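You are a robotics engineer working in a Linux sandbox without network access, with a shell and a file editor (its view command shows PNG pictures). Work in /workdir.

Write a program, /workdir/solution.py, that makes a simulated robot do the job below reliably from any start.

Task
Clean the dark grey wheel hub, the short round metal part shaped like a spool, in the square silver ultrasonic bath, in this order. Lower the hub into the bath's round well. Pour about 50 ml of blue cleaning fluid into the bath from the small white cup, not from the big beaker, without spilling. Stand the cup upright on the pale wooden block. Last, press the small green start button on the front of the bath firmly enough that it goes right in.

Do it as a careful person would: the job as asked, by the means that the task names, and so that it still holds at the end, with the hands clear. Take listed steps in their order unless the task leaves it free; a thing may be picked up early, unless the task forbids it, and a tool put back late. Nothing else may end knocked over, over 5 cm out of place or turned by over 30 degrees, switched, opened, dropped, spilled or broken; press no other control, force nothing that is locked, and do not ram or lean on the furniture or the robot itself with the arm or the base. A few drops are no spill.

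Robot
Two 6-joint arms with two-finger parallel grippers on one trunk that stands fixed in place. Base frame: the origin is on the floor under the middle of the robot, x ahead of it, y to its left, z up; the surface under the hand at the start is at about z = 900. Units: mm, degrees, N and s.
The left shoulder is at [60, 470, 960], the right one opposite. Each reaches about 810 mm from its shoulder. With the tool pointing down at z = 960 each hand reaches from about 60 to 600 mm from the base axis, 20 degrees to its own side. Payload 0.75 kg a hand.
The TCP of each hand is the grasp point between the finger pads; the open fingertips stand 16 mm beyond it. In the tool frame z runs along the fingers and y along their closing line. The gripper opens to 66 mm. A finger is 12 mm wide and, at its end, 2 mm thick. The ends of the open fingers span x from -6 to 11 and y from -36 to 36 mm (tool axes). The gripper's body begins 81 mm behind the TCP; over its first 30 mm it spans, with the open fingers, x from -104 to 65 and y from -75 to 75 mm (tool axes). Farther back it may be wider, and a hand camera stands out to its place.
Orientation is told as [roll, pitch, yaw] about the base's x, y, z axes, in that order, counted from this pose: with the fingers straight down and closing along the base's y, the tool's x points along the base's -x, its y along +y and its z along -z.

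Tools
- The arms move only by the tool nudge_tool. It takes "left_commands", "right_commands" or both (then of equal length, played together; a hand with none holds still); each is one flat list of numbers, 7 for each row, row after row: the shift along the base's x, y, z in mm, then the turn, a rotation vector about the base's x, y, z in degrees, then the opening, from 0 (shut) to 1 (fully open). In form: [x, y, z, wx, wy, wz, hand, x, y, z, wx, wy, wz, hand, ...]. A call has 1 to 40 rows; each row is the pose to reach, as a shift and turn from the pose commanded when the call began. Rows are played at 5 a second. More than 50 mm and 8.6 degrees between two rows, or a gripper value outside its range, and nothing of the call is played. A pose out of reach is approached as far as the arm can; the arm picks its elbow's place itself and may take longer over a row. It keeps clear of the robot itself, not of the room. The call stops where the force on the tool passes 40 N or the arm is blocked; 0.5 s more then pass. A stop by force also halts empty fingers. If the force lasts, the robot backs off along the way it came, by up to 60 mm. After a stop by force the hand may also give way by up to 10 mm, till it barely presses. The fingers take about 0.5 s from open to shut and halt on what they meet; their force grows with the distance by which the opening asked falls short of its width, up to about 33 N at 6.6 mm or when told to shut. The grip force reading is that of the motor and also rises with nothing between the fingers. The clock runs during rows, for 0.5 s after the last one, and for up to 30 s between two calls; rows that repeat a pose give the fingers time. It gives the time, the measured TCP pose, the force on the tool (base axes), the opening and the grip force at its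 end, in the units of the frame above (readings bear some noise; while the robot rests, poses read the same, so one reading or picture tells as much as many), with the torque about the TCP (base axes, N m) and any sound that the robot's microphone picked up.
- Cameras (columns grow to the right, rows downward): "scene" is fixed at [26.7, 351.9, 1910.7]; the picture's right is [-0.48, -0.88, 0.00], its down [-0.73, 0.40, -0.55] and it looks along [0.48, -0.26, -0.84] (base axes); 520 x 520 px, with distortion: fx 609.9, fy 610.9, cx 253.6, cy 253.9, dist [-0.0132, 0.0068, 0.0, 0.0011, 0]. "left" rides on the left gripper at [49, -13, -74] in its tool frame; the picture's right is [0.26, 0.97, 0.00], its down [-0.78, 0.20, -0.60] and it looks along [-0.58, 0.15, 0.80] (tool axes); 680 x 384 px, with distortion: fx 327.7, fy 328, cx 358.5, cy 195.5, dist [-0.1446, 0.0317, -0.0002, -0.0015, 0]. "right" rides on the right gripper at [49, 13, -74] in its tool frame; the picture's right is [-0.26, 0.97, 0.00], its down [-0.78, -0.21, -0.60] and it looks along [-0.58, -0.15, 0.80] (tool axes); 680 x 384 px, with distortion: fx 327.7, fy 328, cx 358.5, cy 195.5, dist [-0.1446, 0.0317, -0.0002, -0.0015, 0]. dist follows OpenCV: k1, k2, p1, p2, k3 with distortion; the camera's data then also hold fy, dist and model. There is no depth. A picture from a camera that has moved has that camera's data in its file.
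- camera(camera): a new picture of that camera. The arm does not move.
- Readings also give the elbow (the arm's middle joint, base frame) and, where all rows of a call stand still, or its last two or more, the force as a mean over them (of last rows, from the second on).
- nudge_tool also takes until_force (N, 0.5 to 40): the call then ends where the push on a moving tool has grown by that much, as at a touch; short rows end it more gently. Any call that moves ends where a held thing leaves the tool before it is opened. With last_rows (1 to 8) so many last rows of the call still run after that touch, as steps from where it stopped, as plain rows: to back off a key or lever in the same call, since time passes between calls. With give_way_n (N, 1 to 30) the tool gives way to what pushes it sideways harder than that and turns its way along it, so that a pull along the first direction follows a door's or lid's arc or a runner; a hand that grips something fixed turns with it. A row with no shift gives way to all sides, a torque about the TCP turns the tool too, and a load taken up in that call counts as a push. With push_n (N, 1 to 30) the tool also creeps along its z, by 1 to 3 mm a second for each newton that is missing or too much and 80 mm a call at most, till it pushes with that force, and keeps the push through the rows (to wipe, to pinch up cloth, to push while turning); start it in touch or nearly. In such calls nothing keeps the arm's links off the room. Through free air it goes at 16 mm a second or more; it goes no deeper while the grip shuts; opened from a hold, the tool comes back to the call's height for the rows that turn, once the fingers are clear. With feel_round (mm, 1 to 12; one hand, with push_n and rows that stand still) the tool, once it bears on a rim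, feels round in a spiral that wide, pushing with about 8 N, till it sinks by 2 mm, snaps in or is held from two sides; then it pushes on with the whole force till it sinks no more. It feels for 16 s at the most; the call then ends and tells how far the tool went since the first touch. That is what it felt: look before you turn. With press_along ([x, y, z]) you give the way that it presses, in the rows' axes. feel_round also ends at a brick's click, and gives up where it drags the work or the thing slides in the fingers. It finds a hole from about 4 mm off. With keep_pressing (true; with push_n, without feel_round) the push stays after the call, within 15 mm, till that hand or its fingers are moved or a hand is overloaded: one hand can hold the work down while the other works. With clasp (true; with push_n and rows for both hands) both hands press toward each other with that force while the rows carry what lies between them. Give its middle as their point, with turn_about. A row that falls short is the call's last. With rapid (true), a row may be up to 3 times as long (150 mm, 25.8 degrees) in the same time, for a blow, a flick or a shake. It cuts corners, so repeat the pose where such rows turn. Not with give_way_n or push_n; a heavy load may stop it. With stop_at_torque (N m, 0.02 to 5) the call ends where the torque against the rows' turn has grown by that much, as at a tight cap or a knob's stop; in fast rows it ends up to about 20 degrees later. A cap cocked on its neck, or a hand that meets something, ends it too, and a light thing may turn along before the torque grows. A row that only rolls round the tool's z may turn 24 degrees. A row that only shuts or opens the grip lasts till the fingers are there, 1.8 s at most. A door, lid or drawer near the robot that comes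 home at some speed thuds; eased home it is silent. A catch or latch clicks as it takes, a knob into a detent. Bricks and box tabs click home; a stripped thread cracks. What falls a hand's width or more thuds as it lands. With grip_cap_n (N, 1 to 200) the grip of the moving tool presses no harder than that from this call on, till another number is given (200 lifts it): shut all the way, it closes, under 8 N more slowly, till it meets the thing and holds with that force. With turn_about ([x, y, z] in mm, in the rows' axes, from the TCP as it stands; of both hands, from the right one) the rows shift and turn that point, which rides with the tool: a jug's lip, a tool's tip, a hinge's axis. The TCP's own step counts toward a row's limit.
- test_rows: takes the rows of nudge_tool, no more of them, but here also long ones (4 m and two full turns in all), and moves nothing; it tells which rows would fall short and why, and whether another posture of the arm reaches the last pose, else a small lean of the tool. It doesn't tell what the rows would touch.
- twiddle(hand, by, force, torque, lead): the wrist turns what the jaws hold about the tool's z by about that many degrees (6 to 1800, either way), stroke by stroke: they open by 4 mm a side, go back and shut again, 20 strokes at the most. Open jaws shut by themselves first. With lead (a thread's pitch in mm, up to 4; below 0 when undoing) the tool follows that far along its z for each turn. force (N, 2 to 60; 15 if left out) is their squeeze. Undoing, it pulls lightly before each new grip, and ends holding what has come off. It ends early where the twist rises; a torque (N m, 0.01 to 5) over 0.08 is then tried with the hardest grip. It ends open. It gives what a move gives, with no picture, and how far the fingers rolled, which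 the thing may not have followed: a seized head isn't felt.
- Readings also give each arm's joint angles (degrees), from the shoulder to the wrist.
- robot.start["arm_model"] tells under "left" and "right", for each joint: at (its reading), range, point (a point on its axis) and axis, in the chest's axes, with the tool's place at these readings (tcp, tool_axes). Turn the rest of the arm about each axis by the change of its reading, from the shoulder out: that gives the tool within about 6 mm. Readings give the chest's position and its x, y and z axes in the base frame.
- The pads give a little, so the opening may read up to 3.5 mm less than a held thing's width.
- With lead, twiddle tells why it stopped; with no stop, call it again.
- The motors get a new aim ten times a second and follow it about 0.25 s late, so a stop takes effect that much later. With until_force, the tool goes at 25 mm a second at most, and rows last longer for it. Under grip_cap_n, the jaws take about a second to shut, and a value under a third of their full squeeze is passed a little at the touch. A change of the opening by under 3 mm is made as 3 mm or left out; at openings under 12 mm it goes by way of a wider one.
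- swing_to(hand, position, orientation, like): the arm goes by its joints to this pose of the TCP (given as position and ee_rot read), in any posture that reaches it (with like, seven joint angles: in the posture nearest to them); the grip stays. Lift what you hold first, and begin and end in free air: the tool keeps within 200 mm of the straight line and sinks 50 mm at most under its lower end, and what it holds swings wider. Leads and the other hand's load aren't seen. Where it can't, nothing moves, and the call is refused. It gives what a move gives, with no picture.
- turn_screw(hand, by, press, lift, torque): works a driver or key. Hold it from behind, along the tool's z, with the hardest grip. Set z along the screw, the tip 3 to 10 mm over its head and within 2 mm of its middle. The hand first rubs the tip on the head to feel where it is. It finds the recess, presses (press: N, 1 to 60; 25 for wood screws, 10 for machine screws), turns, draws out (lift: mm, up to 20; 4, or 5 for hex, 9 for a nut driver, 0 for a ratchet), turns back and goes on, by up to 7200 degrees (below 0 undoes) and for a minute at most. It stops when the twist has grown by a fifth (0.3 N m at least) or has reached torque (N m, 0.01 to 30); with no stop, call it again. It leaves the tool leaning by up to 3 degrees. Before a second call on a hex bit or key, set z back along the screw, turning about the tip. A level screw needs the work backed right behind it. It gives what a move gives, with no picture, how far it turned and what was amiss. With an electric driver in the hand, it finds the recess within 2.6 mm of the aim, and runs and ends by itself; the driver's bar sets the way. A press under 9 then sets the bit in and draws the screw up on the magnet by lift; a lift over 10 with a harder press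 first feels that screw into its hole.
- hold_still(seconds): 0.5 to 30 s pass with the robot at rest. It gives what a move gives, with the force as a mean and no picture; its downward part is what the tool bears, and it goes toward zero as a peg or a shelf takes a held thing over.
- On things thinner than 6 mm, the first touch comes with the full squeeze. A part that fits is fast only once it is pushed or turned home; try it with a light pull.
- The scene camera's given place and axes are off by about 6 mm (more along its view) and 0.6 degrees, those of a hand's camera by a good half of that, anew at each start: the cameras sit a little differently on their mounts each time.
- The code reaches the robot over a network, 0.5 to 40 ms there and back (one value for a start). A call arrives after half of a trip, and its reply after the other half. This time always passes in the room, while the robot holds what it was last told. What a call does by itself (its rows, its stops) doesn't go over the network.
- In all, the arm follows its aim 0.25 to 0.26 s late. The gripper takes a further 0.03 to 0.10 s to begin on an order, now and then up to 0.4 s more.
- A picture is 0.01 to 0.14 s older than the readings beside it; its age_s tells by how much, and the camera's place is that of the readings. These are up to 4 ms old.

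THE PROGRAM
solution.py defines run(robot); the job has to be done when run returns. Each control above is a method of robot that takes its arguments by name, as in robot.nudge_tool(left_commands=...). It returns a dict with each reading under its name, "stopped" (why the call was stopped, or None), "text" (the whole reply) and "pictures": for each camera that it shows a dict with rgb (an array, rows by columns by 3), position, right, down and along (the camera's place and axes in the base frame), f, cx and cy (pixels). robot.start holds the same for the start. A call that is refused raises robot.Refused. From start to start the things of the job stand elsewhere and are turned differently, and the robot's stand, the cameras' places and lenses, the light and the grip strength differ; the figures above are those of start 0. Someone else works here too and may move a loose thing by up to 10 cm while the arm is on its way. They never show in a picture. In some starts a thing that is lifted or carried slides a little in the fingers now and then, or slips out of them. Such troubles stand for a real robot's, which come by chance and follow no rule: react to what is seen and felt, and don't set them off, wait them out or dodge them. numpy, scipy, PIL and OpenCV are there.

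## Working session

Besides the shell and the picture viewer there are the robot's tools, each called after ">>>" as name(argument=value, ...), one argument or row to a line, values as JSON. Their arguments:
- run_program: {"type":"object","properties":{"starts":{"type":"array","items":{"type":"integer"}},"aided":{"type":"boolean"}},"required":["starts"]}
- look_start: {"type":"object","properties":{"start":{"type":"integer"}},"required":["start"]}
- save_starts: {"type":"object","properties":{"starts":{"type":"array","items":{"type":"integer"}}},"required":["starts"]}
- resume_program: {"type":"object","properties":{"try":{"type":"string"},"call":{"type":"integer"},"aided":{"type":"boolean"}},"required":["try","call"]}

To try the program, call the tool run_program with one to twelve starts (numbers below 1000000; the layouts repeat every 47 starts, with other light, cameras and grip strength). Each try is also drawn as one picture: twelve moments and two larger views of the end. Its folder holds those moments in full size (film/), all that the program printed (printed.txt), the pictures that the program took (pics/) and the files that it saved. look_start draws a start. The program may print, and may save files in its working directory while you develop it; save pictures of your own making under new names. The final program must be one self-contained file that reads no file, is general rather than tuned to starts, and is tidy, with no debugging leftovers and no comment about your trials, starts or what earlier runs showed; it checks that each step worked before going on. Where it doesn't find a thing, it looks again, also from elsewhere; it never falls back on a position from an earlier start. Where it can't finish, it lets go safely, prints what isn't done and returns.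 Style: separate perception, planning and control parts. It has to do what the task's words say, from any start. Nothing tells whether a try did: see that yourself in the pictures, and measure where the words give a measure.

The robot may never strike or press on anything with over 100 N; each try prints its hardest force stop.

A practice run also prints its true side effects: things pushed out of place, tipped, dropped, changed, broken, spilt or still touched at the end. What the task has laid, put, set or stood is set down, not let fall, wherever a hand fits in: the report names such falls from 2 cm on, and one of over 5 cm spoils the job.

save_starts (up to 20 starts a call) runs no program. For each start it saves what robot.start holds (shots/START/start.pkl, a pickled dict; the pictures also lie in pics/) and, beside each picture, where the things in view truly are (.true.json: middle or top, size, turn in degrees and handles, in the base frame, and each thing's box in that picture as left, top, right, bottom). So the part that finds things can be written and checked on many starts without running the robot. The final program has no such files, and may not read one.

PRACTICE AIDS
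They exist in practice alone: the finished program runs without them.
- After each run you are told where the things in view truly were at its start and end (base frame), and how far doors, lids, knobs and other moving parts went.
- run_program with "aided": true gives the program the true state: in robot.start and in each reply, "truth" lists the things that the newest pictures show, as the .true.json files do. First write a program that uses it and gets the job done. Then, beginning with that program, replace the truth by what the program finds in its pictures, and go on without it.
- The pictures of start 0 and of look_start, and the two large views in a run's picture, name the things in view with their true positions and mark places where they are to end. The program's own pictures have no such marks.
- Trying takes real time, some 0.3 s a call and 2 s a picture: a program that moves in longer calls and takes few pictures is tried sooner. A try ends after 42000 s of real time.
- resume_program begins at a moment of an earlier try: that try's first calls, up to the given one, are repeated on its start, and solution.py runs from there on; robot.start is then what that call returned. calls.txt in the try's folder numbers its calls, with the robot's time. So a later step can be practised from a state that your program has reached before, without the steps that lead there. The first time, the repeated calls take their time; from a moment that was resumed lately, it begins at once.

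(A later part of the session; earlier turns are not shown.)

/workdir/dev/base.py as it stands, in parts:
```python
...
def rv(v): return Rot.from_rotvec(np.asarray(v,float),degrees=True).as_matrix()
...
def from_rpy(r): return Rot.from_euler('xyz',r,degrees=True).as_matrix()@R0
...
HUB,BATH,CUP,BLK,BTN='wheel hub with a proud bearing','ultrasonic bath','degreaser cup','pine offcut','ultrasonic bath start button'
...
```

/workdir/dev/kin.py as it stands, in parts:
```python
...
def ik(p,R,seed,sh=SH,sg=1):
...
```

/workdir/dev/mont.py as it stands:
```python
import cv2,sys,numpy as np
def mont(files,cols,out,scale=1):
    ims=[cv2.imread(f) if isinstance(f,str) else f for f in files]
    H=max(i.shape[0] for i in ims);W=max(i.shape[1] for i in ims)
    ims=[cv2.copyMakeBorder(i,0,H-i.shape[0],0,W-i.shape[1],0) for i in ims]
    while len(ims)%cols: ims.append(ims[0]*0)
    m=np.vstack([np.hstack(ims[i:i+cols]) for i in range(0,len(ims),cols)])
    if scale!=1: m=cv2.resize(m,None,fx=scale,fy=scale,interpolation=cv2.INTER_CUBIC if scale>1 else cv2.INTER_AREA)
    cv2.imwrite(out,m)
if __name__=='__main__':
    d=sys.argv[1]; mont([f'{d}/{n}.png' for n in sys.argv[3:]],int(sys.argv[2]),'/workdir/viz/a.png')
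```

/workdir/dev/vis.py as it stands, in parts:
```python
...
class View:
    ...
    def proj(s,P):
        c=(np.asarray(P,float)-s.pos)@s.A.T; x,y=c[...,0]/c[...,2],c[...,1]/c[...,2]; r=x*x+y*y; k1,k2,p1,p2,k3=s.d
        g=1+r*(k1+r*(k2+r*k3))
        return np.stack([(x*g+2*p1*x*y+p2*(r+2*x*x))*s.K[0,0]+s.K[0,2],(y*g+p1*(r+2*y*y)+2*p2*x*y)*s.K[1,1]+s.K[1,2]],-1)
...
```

View /workdir/viz/a.png

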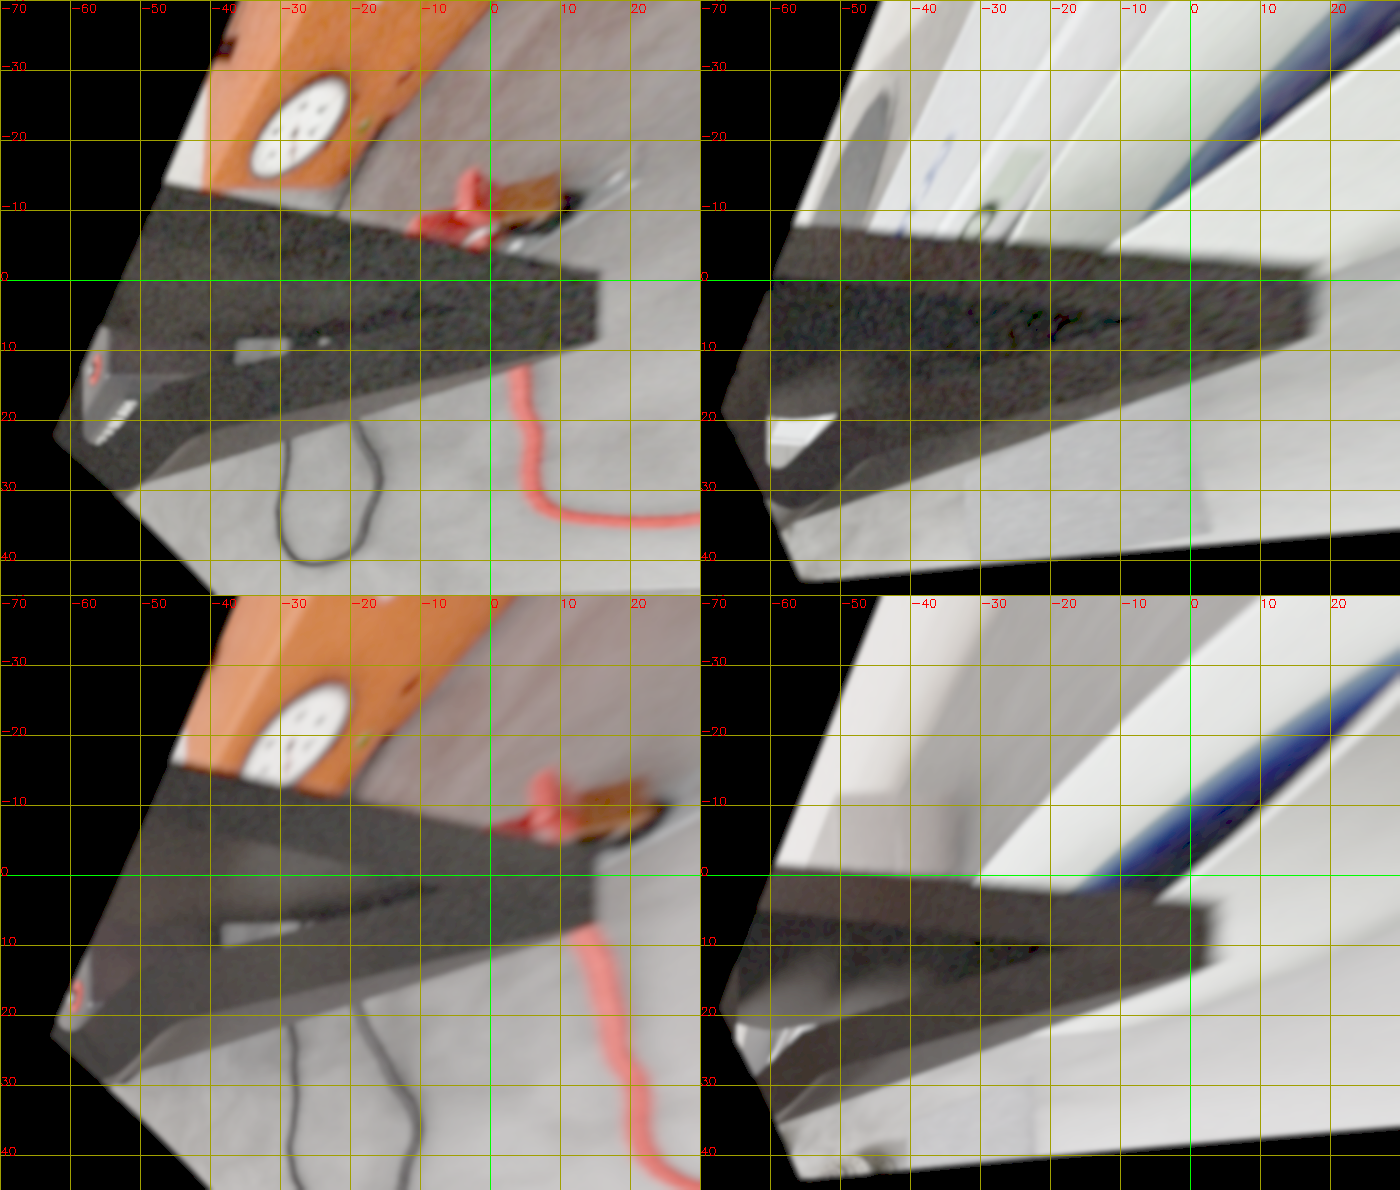

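```bash
cd /workdir/dev; cat > m4.py <<'E'
from kin import *
np.set_printoptions(linewidth=200,suppress=True)
s0=pickle.load(open('/workdir/shots/0/start.pkl','rb')); p0=np.array(s0['left_position']); Rs=from_rpy(s0['left_ee_rot']); sh=np.array([60,470,959.6])
for run,n in (('003',5),('004',99),('005',5)):
    prev=np.delete(s0['left_joint angles'],2)
    for e in [e for e in pickle.load(open(f'/workdir/runs/{run}_start0/log.pkl','rb')) if e[0]=='move' and e[1]=='left'][:n]:
        q=np.delete(e[5]['left_joint angles'],2)
        qc=ik(e[2],e[3],q,sh); print('dq',(q-prev).round(0),' err',(q-qc).round(1),'F',e[5]['left_force']); prev=q
    print()
print([tuple(pickle.load(open(f'/workdir/shots/{i}/start.pkl','rb'))['left_joint angles'][1:6:2]) for i in range(12)])
E
python3 m4.py
```

```text
dq [35. 10. -9.  0. -1.  0.]  err [-0.1 -0.1  0.2  0.1  0.5  0.3] F [-9.9, 7.9, -10.8]
dq [ 17.  24. -12.  -0. -12.  -0.]  err [-0.  -0.2  1.2  0.  -0.1  0.5] F [-9.8, 14.5, -7.7]
dq [  0.   0.  14.   0. -15.  -0.]  err [ 0.1 -0.1 -0.   0.  -0.1  0.4] F [2.1, -2.0, 7.5]
dq [ -0. -28.  44.  -1. -54.   0.]  err [-0.   1.   0.2 -0.6  0.1  0.5] F [10.3, -10.1, 1.7]
dq [  0. -14. -12.  -0.  26.   0.]  err [ 0.4  1.   1.  -0.8 -0.5  0.8] F [1.5, -0.3, -9.1]

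dq [  45.   -9.   15.  -26.  -39. -133.]  err [-0.4  1.3 -0.9  1.1  1.2 -0.6] F [7.5, -6.7, 9.2]
dq [ 3. -0.  1. -2. -2. -6.]  err [-0.   1.4 -0.9  0.7  1.4 -0.1] F [8.4, -7.3, 9.6]
dq [  0.  40. -27.   0. -23.   0.]  err [ 0.1  0.3 -0.1  1.   1.8 -0.9] F [-10.9, 11.1, -4.5]
dq [  2.   9.   4. -11. -11.  15.]  err [-0.3  0.1 -0.2  1.8  0.6 -1.6] F [1.9, 0.2, 4.4]
dq [ 0.  2.  2. -6. -3.  6.]  err [-0.2  0.4 -1.1  2.9  1.4 -3. ] F [1.9, -2.3, 6.5]
dq [ 0.  0.  1. -1. -1.  1.]  err [ 0.   0.7 -0.9  2.5  1.2 -2.6] F [4.0, -5.3, 5.4]
dq [ 0.  1.  3. -9. -4.  9.]  err [ 0.1 -1.1 -1.1  2.3  0.8 -3.6] F [3.2, -4.7, 14.0]
dq [ 0.  1.  0.  1. -0.  0.]  err [ 0.1 -0.4 -0.8  3.2  0.7 -3.6] F [3.4, -5.8, 8.9]
dq [  0.  -1.  -5.  13.   7. -15.]  err [ 0.1  2.3  0.1  2.3  0.9 -2.3] F [-1.5, 1.4, -9.0]
dq [  2.  -4. -14.  11.  16. -14.]  err [-0.2  2.8 -0.7  1.5  1.4 -1.4] F [-0.2, 1.0, -9.9]

dq [ 41.  44. -29.   0. -35.  -0.]  err [-0.2 -0.2  1.4  0.1 -0.1  0. ] F [-16.4, 14.6, -7.0]
dq [  0. -20.  43.  -0. -47.   1.]  err [ 0.1  1.8 -0.  -0.3  0.2  0.6] F [13.4, -11.6, 1.2]
dq [  0.  -4.  14.  -1. -26.   1.]  err [ 0.3  1.7 -0.  -1.2  0.2  1.1] F [11.2, -10.1, -0.5]
dq [ -0.  -7. -12.   2.  19.  -2.]  err [-0.2  1.4  1.2  0.5 -0.6 -0.6] F [-1.0, 0.6, -10.1]
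dq [ 18.  28. -42.   5.  -6.  -5.]  err [-0.1  0.2  1.3  0.8 -0.2 -0.8] F [-11.2, 18.5, -6.3]

[(-19.4, 91.0, 108.8), (-19.4, 91.0, 108.7), (-19.3, 91.0, 108.9), (-19.3, 90.9, 108.9), (-19.3, 90.9, 108.8), (-19.2, 90.9, 108.8), (-19.2, 91.0, 108.9), (-19.2, 90.9, 108.8), (-19.4, 91.0, 108.8), (-19.3, 91.0, 108.9), (-19.3, 91.0, 108.8), (-19.3, 90.9, 108.9)]
```

```bash
cd /workdir/dev; cat > m5.py <<'E'
from vis import *
from mont import mont
import json
np.set_printoptions(linewidth=200,suppress=True)
# fingertip corner pixels by template alignment, then a joint fit of edge lines and mount offsets
def load(i,side):
    s0=pickle.load(open(f'/workdir/shots/{i}/start.pkl','rb')); v=View(s0['pictures'][side]); p=np.array(s0[side+'_position']); R=from_rpy(s0[side+'_ee_rot'])
    v.pos=np.array([48.6,-12.9 if side=='left' else 12.9,-75.1]); A=v.A@R; v.A=A
    v.g=np.sqrt(cv2.GaussianBlur(v.rgb.astype('float32').max(2),(0,0),.8)); return v
V=[load(i,s) for i in range(40) for s in ('left','right')]
for k in (0,1):
    A=np.mean([v.A for v in V[k::2]],0); U,_,W=np.linalg.svd(A); A=U@W; print(A.round(4))
    for v in V[k::2]: v.A=A
# lines: inner -x edge, tip edge, outer +x edge
m0=np.array([[-2,33,16],[-16,36,-35],[-2,33,16],[8.5,33,16],[9,35,16],[17,48,-18]],float)
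def pts(m):
    P=[];T=[]
    for sy in (1,-1):
        for k,(n,a) in enumerate(((24,.05),(8,.2),(20,.06))):
            A,B=m[2*k]*[1,sy,1],m[2*k+1]*[1,sy,1]; P+=list(A+np.linspace(a,1-a,n)[:,None]*(B-A)); T+=[(B-A)/np.linalg.norm(B-A)*sy*(1 if k else -1)]*n
    return np.array(P),np.array(T)
def mv(P,y): return (P-y[:3]-[48.6,0,-75])@rv(y[3:])+[48.6,0,-75]
m=m0.copy(); Y=np.zeros((80,6))
for it,rg in enumerate((25,16,10,6,4,3,2,2)):
    P,T=pts(m); O=[]
    for v,y in zip(V,Y):
        q=v.proj(mv(P,y)); t=v.proj(mv(P+T*.1,y))-q; n=np.c_[t[:,1],-t[:,0]]; n/=np.linalg.norm(n,axis=1)[:,None]
        s=np.arange(-rg,rg+.1,.25); S=q[:,None]+s[None,:,None]*n[:,None]; I=map_coordinates(v.g,[S[...,1],S[...,0]],order=1,mode='nearest')
        D=(I[:,4:]-I[:,:-4]); 
        if it==0 and v is V[0]: print(np.sign(D.sum(1)))
        D=D*(np.maximum(0,8-I[:,:-4])>0); O.append((q+s[2:-2][D.argmax(1)][:,None]*n,n,D.max(1)>.8))
    def r1(y,v,o,P): return np.r_[((v.proj(mv(P,y))-o[0])*o[1]).sum(1)*o[2],y[:3]/6,y[3:]/.4]
    for rep in range(2):
        for i in range(80): Y[i]=least_squares(r1,Y[i],args=(V[i],O[i],P),loss='cauchy',f_scale=max(.7,rg/4),max_nfev=15).x
        Y-=Y.mean(0)
        def r2(x):
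            P=pts(x.reshape(6,3))[0]; return np.concatenate([r1(y,v,o,P)[:-6] for y,v,o in zip(Y,V,O)]+[(x-m0.ravel())*.3])
        r=least_squares(r2,m.ravel(),loss='cauchy',f_scale=max(.7,rg/4),max_nfev=8); m=r.x.reshape(6,3); P=pts(m)[0]
    print(it,np.percentile(np.abs(r.fun),[50,75,90]).round(2),Y.std(0).round(2))
print(m.round(2)); print(np.abs(Y).max(0))
out=[]
for i in (0,10,11,21):
    im=(255*(V[i].rgb[...,::-1]/255.)**.6).astype('uint8').copy()
    for q in V[i].proj(mv(P,Y[i])): cv2.circle(im,tuple(int(round(a)) for a in q),1,(0,0,255),-1)
    out.append(im)
mont(out,2,'/workdir/viz/a.png')
out=[]
for i in (0,6,22):
    s0=pickle.load(open(f'/workdir/shots/{i}/start.pkl','rb')); v=View(s0['pictures']['scene']); t=[t for t in json.load(open(f'/workdir/shots/{i}/pics/000_scene.true.json'))['things'] if t['name']==BATH][0]
    R=rv([0,0,t['yaw']+90]); o=np.array(t['centre'])*[1,1,0]+[0,0,900]; s=2; A,B=np.meshgrid(np.arange(-120,120,1/s),np.arange(-120,120,1/s))
    for P in (np.stack([-B,-A,A*0+140],-1),np.stack([A*0-100,-A,70-B],-1)):
        px=v.proj(P@R.T+o).astype('float32'); im=cv2.remap(v.rgb[...,::-1].copy(),px[...,0],px[...,1],cv2.INTER_CUBIC)
        for z in range(0,480,40): cv2.line(im,(z,0),(z,6),(0,0,255),1); cv2.line(im,(0,z),(6,z),(0,0,255),1)
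        out.append(im)
mont(out[::2]+out[1::2],3,'/workdir/viz/b.png')
E
time python3 m5.py
```

```text
[[ 0.2558  0.9667 -0.0001]
 [-0.7758  0.2053 -0.5967]
 [-0.5768  0.1527  0.8025]]
[[-0.2561  0.9666 -0.0001]
 [-0.7758 -0.2057 -0.5965]
 [-0.5767 -0.1527  0.8026]]
[1. 1. 1. 1. 1. 1. 1. 1. 1. 1. 1. 1. 1. 1. 1. 1. 1. 1. 1. 1. 1. 1. 1. 1. 1. 1. 1. 1. 1. 1. 1. 1. 1. 1. 1. 1. 1. 1. 1. 1. 1. 1. 1. 1. 1. 1. 1. 1. 1. 1. 1. 1. 1. 1. 1. 1. 1. 1. 1. 1. 1. 1. 1. 1. 1. 1.
 1. 1. 1. 1. 1. 1. 1. 1. 1. 1. 1. 1. 1. 1. 1. 1. 1. 1. 1. 1. 1. 1. 1. 1. 1. 1. 1. 1. 1. 1. 1. 1. 1. 1. 1. 1. 1. 1.]
0 [1.06 1.88 2.96] [2.51 1.62 4.1  0.53 0.78 1.08]
1 [1.07 1.95 3.19] [2.67 2.41 4.93 0.28 1.08 1.7 ]
2 [0.54 1.06 1.72] [2.86 2.39 4.37 0.25 0.66 1.58]
3 [0.38 0.68 0.9 ] [2.55 2.32 3.99 0.65 0.38 1.13]
4 [0.47 0.72 0.96] [2.71 2.2  3.9  0.42 0.17 0.92]
5 [0.47 0.7  0.91] [2.61 2.19 3.88 0.38 0.23 0.94]
6 [0.44 0.68 0.88] [2.63 2.19 3.91 0.41 0.24 0.96]
7 [0.44 0.69 0.89] [2.63 2.15 3.97 0.47 0.26 0.98]
[[ -1.8   33.43  16.62]
 [-13.91  35.96 -26.19]
 [ -6.07  21.7   29.8 ]
 [ -3.76  33.35  17.77]
 [ 14.66  36.61  -5.51]
 [ 15.15  37.36  -7.36]]
[7.23221491 6.72778997 8.66927276 1.39707949 0.80403755 5.00098982]
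real	0m16.936s
user	0m23.743s
sys	0m0.346s
```

View /workdir/viz/a.png

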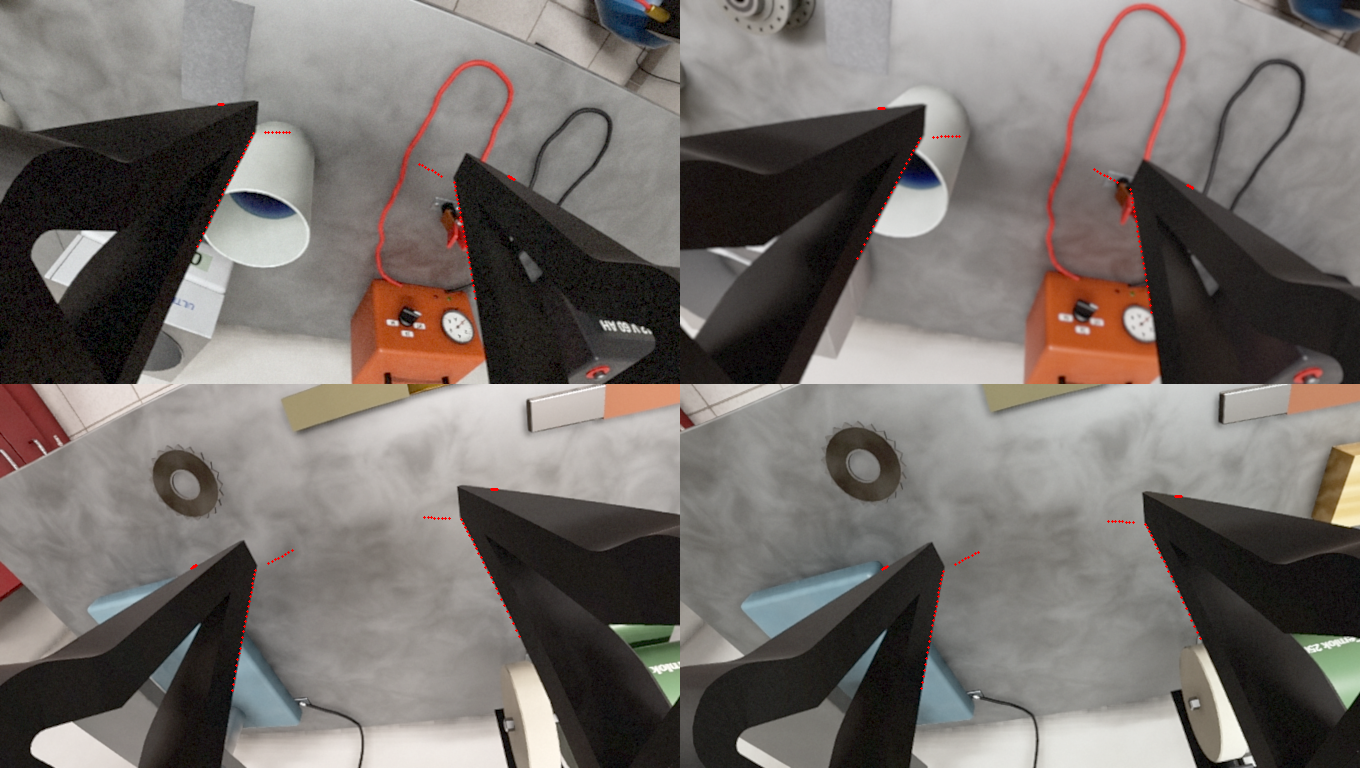

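View /workdir/viz/b.png

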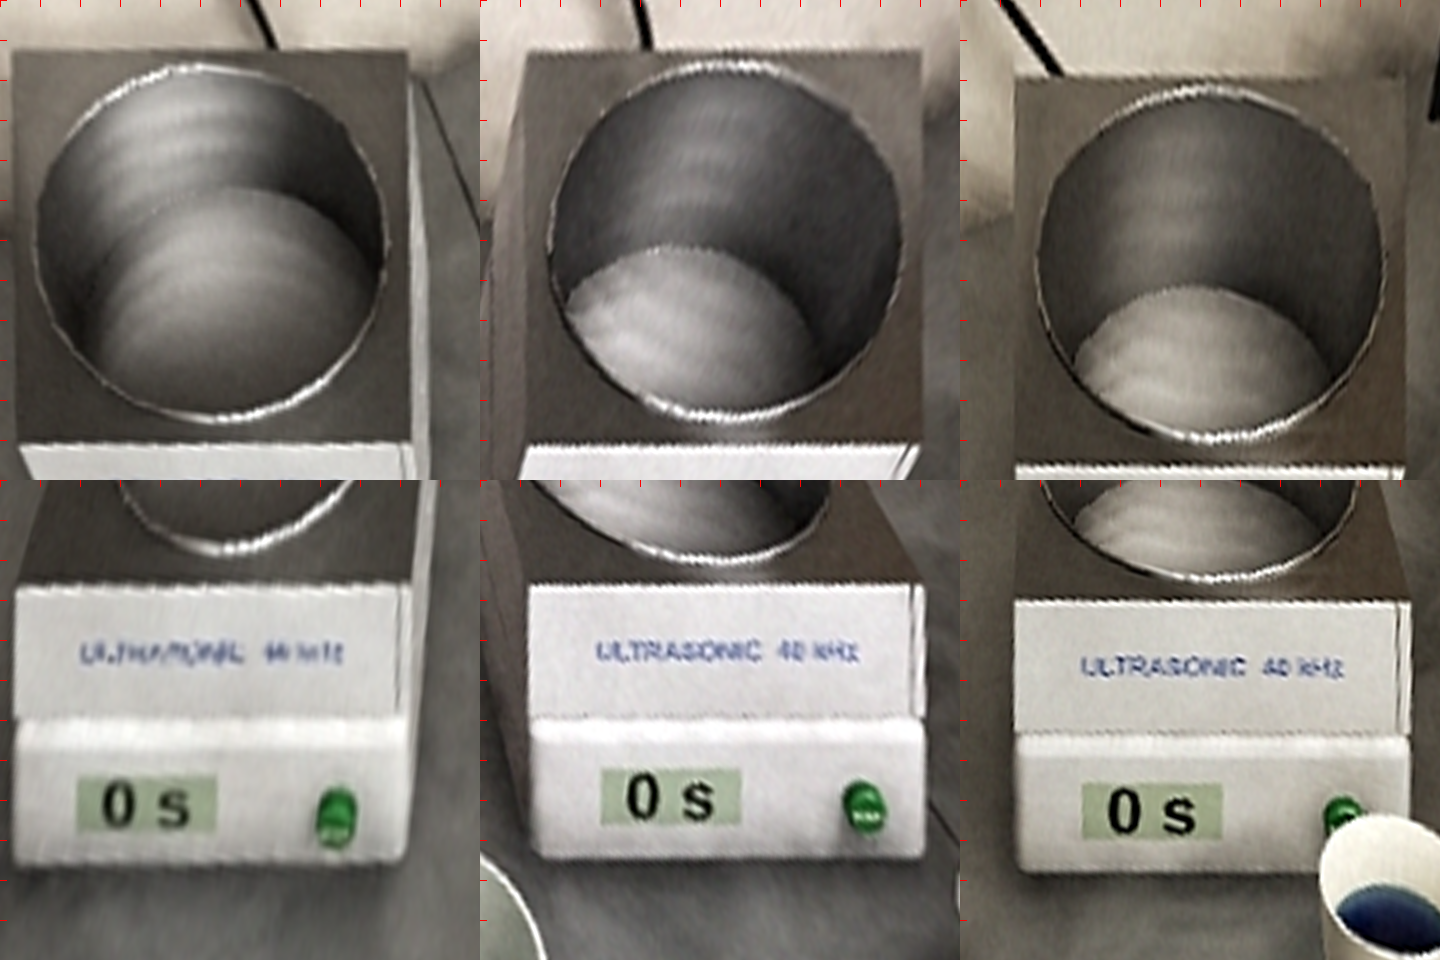

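```bash
cd /workdir/dev; python3 - <<'E'
s=open('m5.py').read()
s=s[:s.index("out=[]\nfor i in (0,6,22)")]
s=s.replace("m0=np.array([[-2,33,16],[-16,36,-35],[-2,33,16],[8.5,33,16],[9,35,16],[17,48,-18]],float)","m0=np.array([[-2,33.4,16],[-16.5,36.4,-35],[-2,33.4,16],[8.5,33.4,16],[8.5,34,16],[20,42,-20]],float)\nW=np.full((6,3),.3); W[[0,1,4,5],2]=300; W[[2,3],0]=300; W=W.ravel()")
s=s.replace("[(x-m0.ravel())*.3])","[(x-m0.ravel())*W])").replace("U,_,W=np.linalg.svd(A); A=U@W","U,_,W=np.linalg.svd(A); A=U@W")
s=s.replace("        if it==0 and v is V[0]: print(np.sign(D.sum(1)))\n","")
s=s.replace("loss='cauchy',f_scale=max(.7,rg/4),max_nfev=15","loss=lambda z:rho(z,6),f_scale=max(.7,rg/4),max_nfev=15").replace("loss='cauchy',f_scale=max(.7,rg/4),max_nfev=8","loss=lambda z:rho(z,18),f_scale=max(.7,rg/4),max_nfev=8")
s=s.replace("def mv(P,y)","def rho(z,k):\n    r=np.array([np.log1p(z),1/(1+z),-1/(1+z)**2]); r[0,-k:]=z[-k:]; r[1,-k:]=1; r[2,-k:]=0; return r\ndef mv(P,y)")
s=s.replace("(25,16,10,6,4,3,2,2)","(25,25,16,10,6,4,3,2,2,2,2,2)").replace("y[3:]/.4","y[3:]/.7")
s=s.replace("mont(out,2,'/workdir/viz/a.png')","mont([o[60:330,120:620] for o in out],2,'/workdir/viz/a.png')")
open('m5.py','w').write(s)
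E
time python3 m5.py | tail -12
```

```text
7 [0.44 0.71 0.97] [2.58 2.04 3.8  0.7  0.26 0.29]
8 [0.45 0.71 0.97] [2.57 2.08 3.8  0.74 0.26 0.28]
9 [0.46 0.72 0.98] [2.56 2.11 3.8  0.78 0.27 0.26]
10 [0.45 0.72 0.97] [2.55 2.14 3.79 0.81 0.28 0.26]
11 [0.45 0.72 0.97] [2.54 2.16 3.8  0.83 0.28 0.25]
[[ -1.81  33.34  16.  ]
 [-14.45  35.35 -35.  ]
 [ -2.    33.49  16.57]
 [  8.5   33.63  16.73]
 [  8.99  31.53  16.  ]
 [ 17.88  42.12 -20.  ]]
[6.63673211 5.63070336 8.82522473 1.37563052 0.64431374 0.71984484]
real	0m21.365s
user	0m30.418s
sys	0m0.192s
```

View /workdir/viz/a.png

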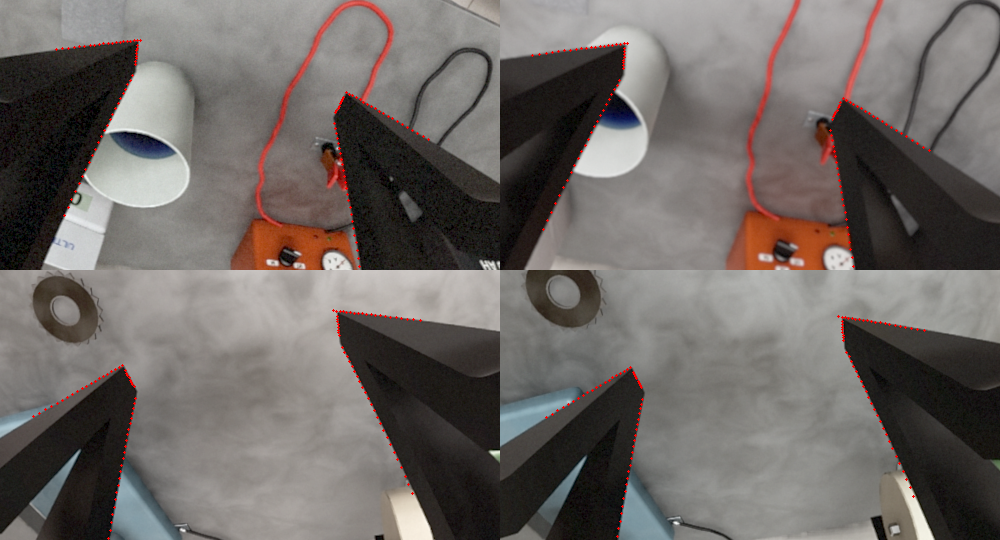

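```bash
cd /workdir/dev; python3 - <<'E'
s=open('m5.py').read()
s=s.replace("W=W.ravel()","W=np.r_[W,W].ravel(); m0=np.r_[m0,m0]")
s=s.replace("A,B=m[2*k]*[1,sy,1],m[2*k+1]*[1,sy,1]","j=2*k+(6 if sy<0 else 0); A,B=m[j]*[1,sy,1],m[j+1]*[1,sy,1]")
s=s.replace("reshape(6,3)","reshape(12,3)").replace("rho(z,18)","rho(z,36)").replace("Y-=Y.mean(0)","Y[::2]-=Y[::2].mean(0); Y[1::2]-=Y[1::2].mean(0)")
s=s.replace("print(m.round(2));","print(m.round(2).tolist()); F=r.fun[:-36].reshape(80,-1); print(np.median(F[::2],0)[::3].round(1)); print(np.median(F[1::2],0)[::3].round(1)); print(Y[:8].round(1));")
open('m5.py','w').write(s)
E
time python3 m5.py | tail -15
```

```text
9 [0.21 0.29 0.52] [3.02 2.38 3.7  0.39 0.21 1.05]
10 [0.21 0.29 0.51] [3.01 2.34 3.7  0.38 0.2  1.01]
11 [0.21 0.28 0.51] [3.   2.32 3.7  0.37 0.21 0.98]
[[-3.32, 34.2, 16.0], [-20.85, 38.91, -35.0], [-2.0, 33.4, 15.52], [8.5, 33.71, 16.15], [5.58, 43.16, 16.0], [13.36, 57.01, -20.0], [-1.29, 32.91, 16.0], [-19.07, 37.64, -35.0], [-2.0, 33.51, 17.54], [8.5, 33.55, 17.74], [-4.38, 67.59, 16.0], [2.92, 82.46, -20.0]]
[ 0.   0.   0.  -0.  -0.  -0.   0.1  0.  -0.   0.   0.   0.2 -0.  -0.   0.   0.   0.   0.   0.   0.   0.   0.   0.  -0.   0.  -0.1  0.   0.   0.1  0.1 -0.1 -0.1  0.   0.1  0. ]
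[ 0.   0.  -0.   0.  -0.  -0.   0.   0.  -0.  -0.   0.  -0.  -0.  -0.  -0.  -0.  -0.  -0.  -0.  -0.1 -0.  -0.  -0.   0.   0.  -0.   0.   0.   0.   0.   0.   0.   0.   0.   0. ]
[[-0.4 -0.8 -1.1 -0.1 -0.2 -0.2]
 [ 2.9  1.5 -6.6 -0.3  0.2  0.1]
 [ 4.   2.7 -0.6  0.6  0.2  1. ]
 [ 0.4  1.2 -0.5  0.1 -0.1  0.6]
 [-5.5 -3.8  1.3 -0.2 -0.3 -0.9]
 [ 2.   2.5  0.7 -0.2 -0.   0.6]
 [ 2.   2.9  2.   0.2  0.3  0.8]
 [-1.1  0.5  2.5  0.3 -0.3  0.8]]
[7.93913978 7.23069065 8.89150203 1.03040982 0.62944561 2.95680549]
real	0m36.170s
user	0m50.555s
sys	0m0.231s
```

```bash
cd /workdir/dev; python3 - <<'E'
s=open('m5.py').read()
s=s.replace("[-16.5,36.4,-35]","[-19,37.8,-35]").replace("[8.5,34,16],[20,42,-20]","[8.5,35.3,16],[18,46,-20]").replace("W[[2,3],0]=300;","W[[2,3],0]=300; W[:,1]=[30,10,30,30,60,10];").replace("y[3:]/.7","y[3:]/.45")
open('m5.py','w').write(s)
E
time python3 m5.py | tail -13
```

```text
11 [0.24 0.49 0.75] [2.77 2.   3.74 0.19 0.2  0.28]
[[-2.09, 33.57, 16.0], [-20.65, 38.78, -35.0], [-2.0, 33.4, 15.6], [8.5, 33.4, 15.29], [8.29, 35.3, 16.0], [17.24, 46.16, -20.0], [-1.94, 33.27, 16.0], [-18.77, 37.47, -35.0], [-2.0, 33.37, 16.53], [8.5, 33.37, 16.35], [7.61, 35.29, 16.0], [16.67, 45.77, -20.0]]
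[-0.2 -0.4 -0.2 -0.2 -0.2 -0.2 -0.   0.   0.   0.   0.   0.   0.   0.   0.   0.   0.   0.  -0.3 -0.2 -0.3 -0.2 -0.   0.  -0.   0.2 -0.2 -0.   0.2  0.2  0.2  0.2  0.2  0.2  0.2]
[ 0.5  0.5  0.4  0.3  0.2  0.2  0.   0.  -0.  -0.   0.  -0.1 -0.  -0.  -0.  -0.  -0.  -0.   0.2  0.   0.2  0.1  0.  -0.  -0.  -0.3 -0.   0.2 -1.1 -1.2 -1.  -0.6 -0.5  0.   0. ]
[[-0.3 -0.3 -1.2  0.  -0.   0. ]
 [ 2.7  1.8 -6.9 -0.1  0.3  0.2]
 [ 3.4 -0.  -1.  -0.1  0.4 -0.4]
 [ 0.3  0.1 -1.4 -0.2 -0.   0. ]
 [-4.4 -1.6  2.3  0.2 -0.5  0.4]
 [ 1.8  2.3 -0.3 -0.1  0.1  0.5]
 [ 2.   1.7  1.7 -0.1  0.1  0.1]
 [-1.2 -0.8  1.8 -0.1 -0.2  0.1]]
[7.54411213 4.84778216 8.41284103 0.51316384 0.5542971  0.760659  ]
real	0m26.545s
user	0m35.480s
sys	0m0.227s
```

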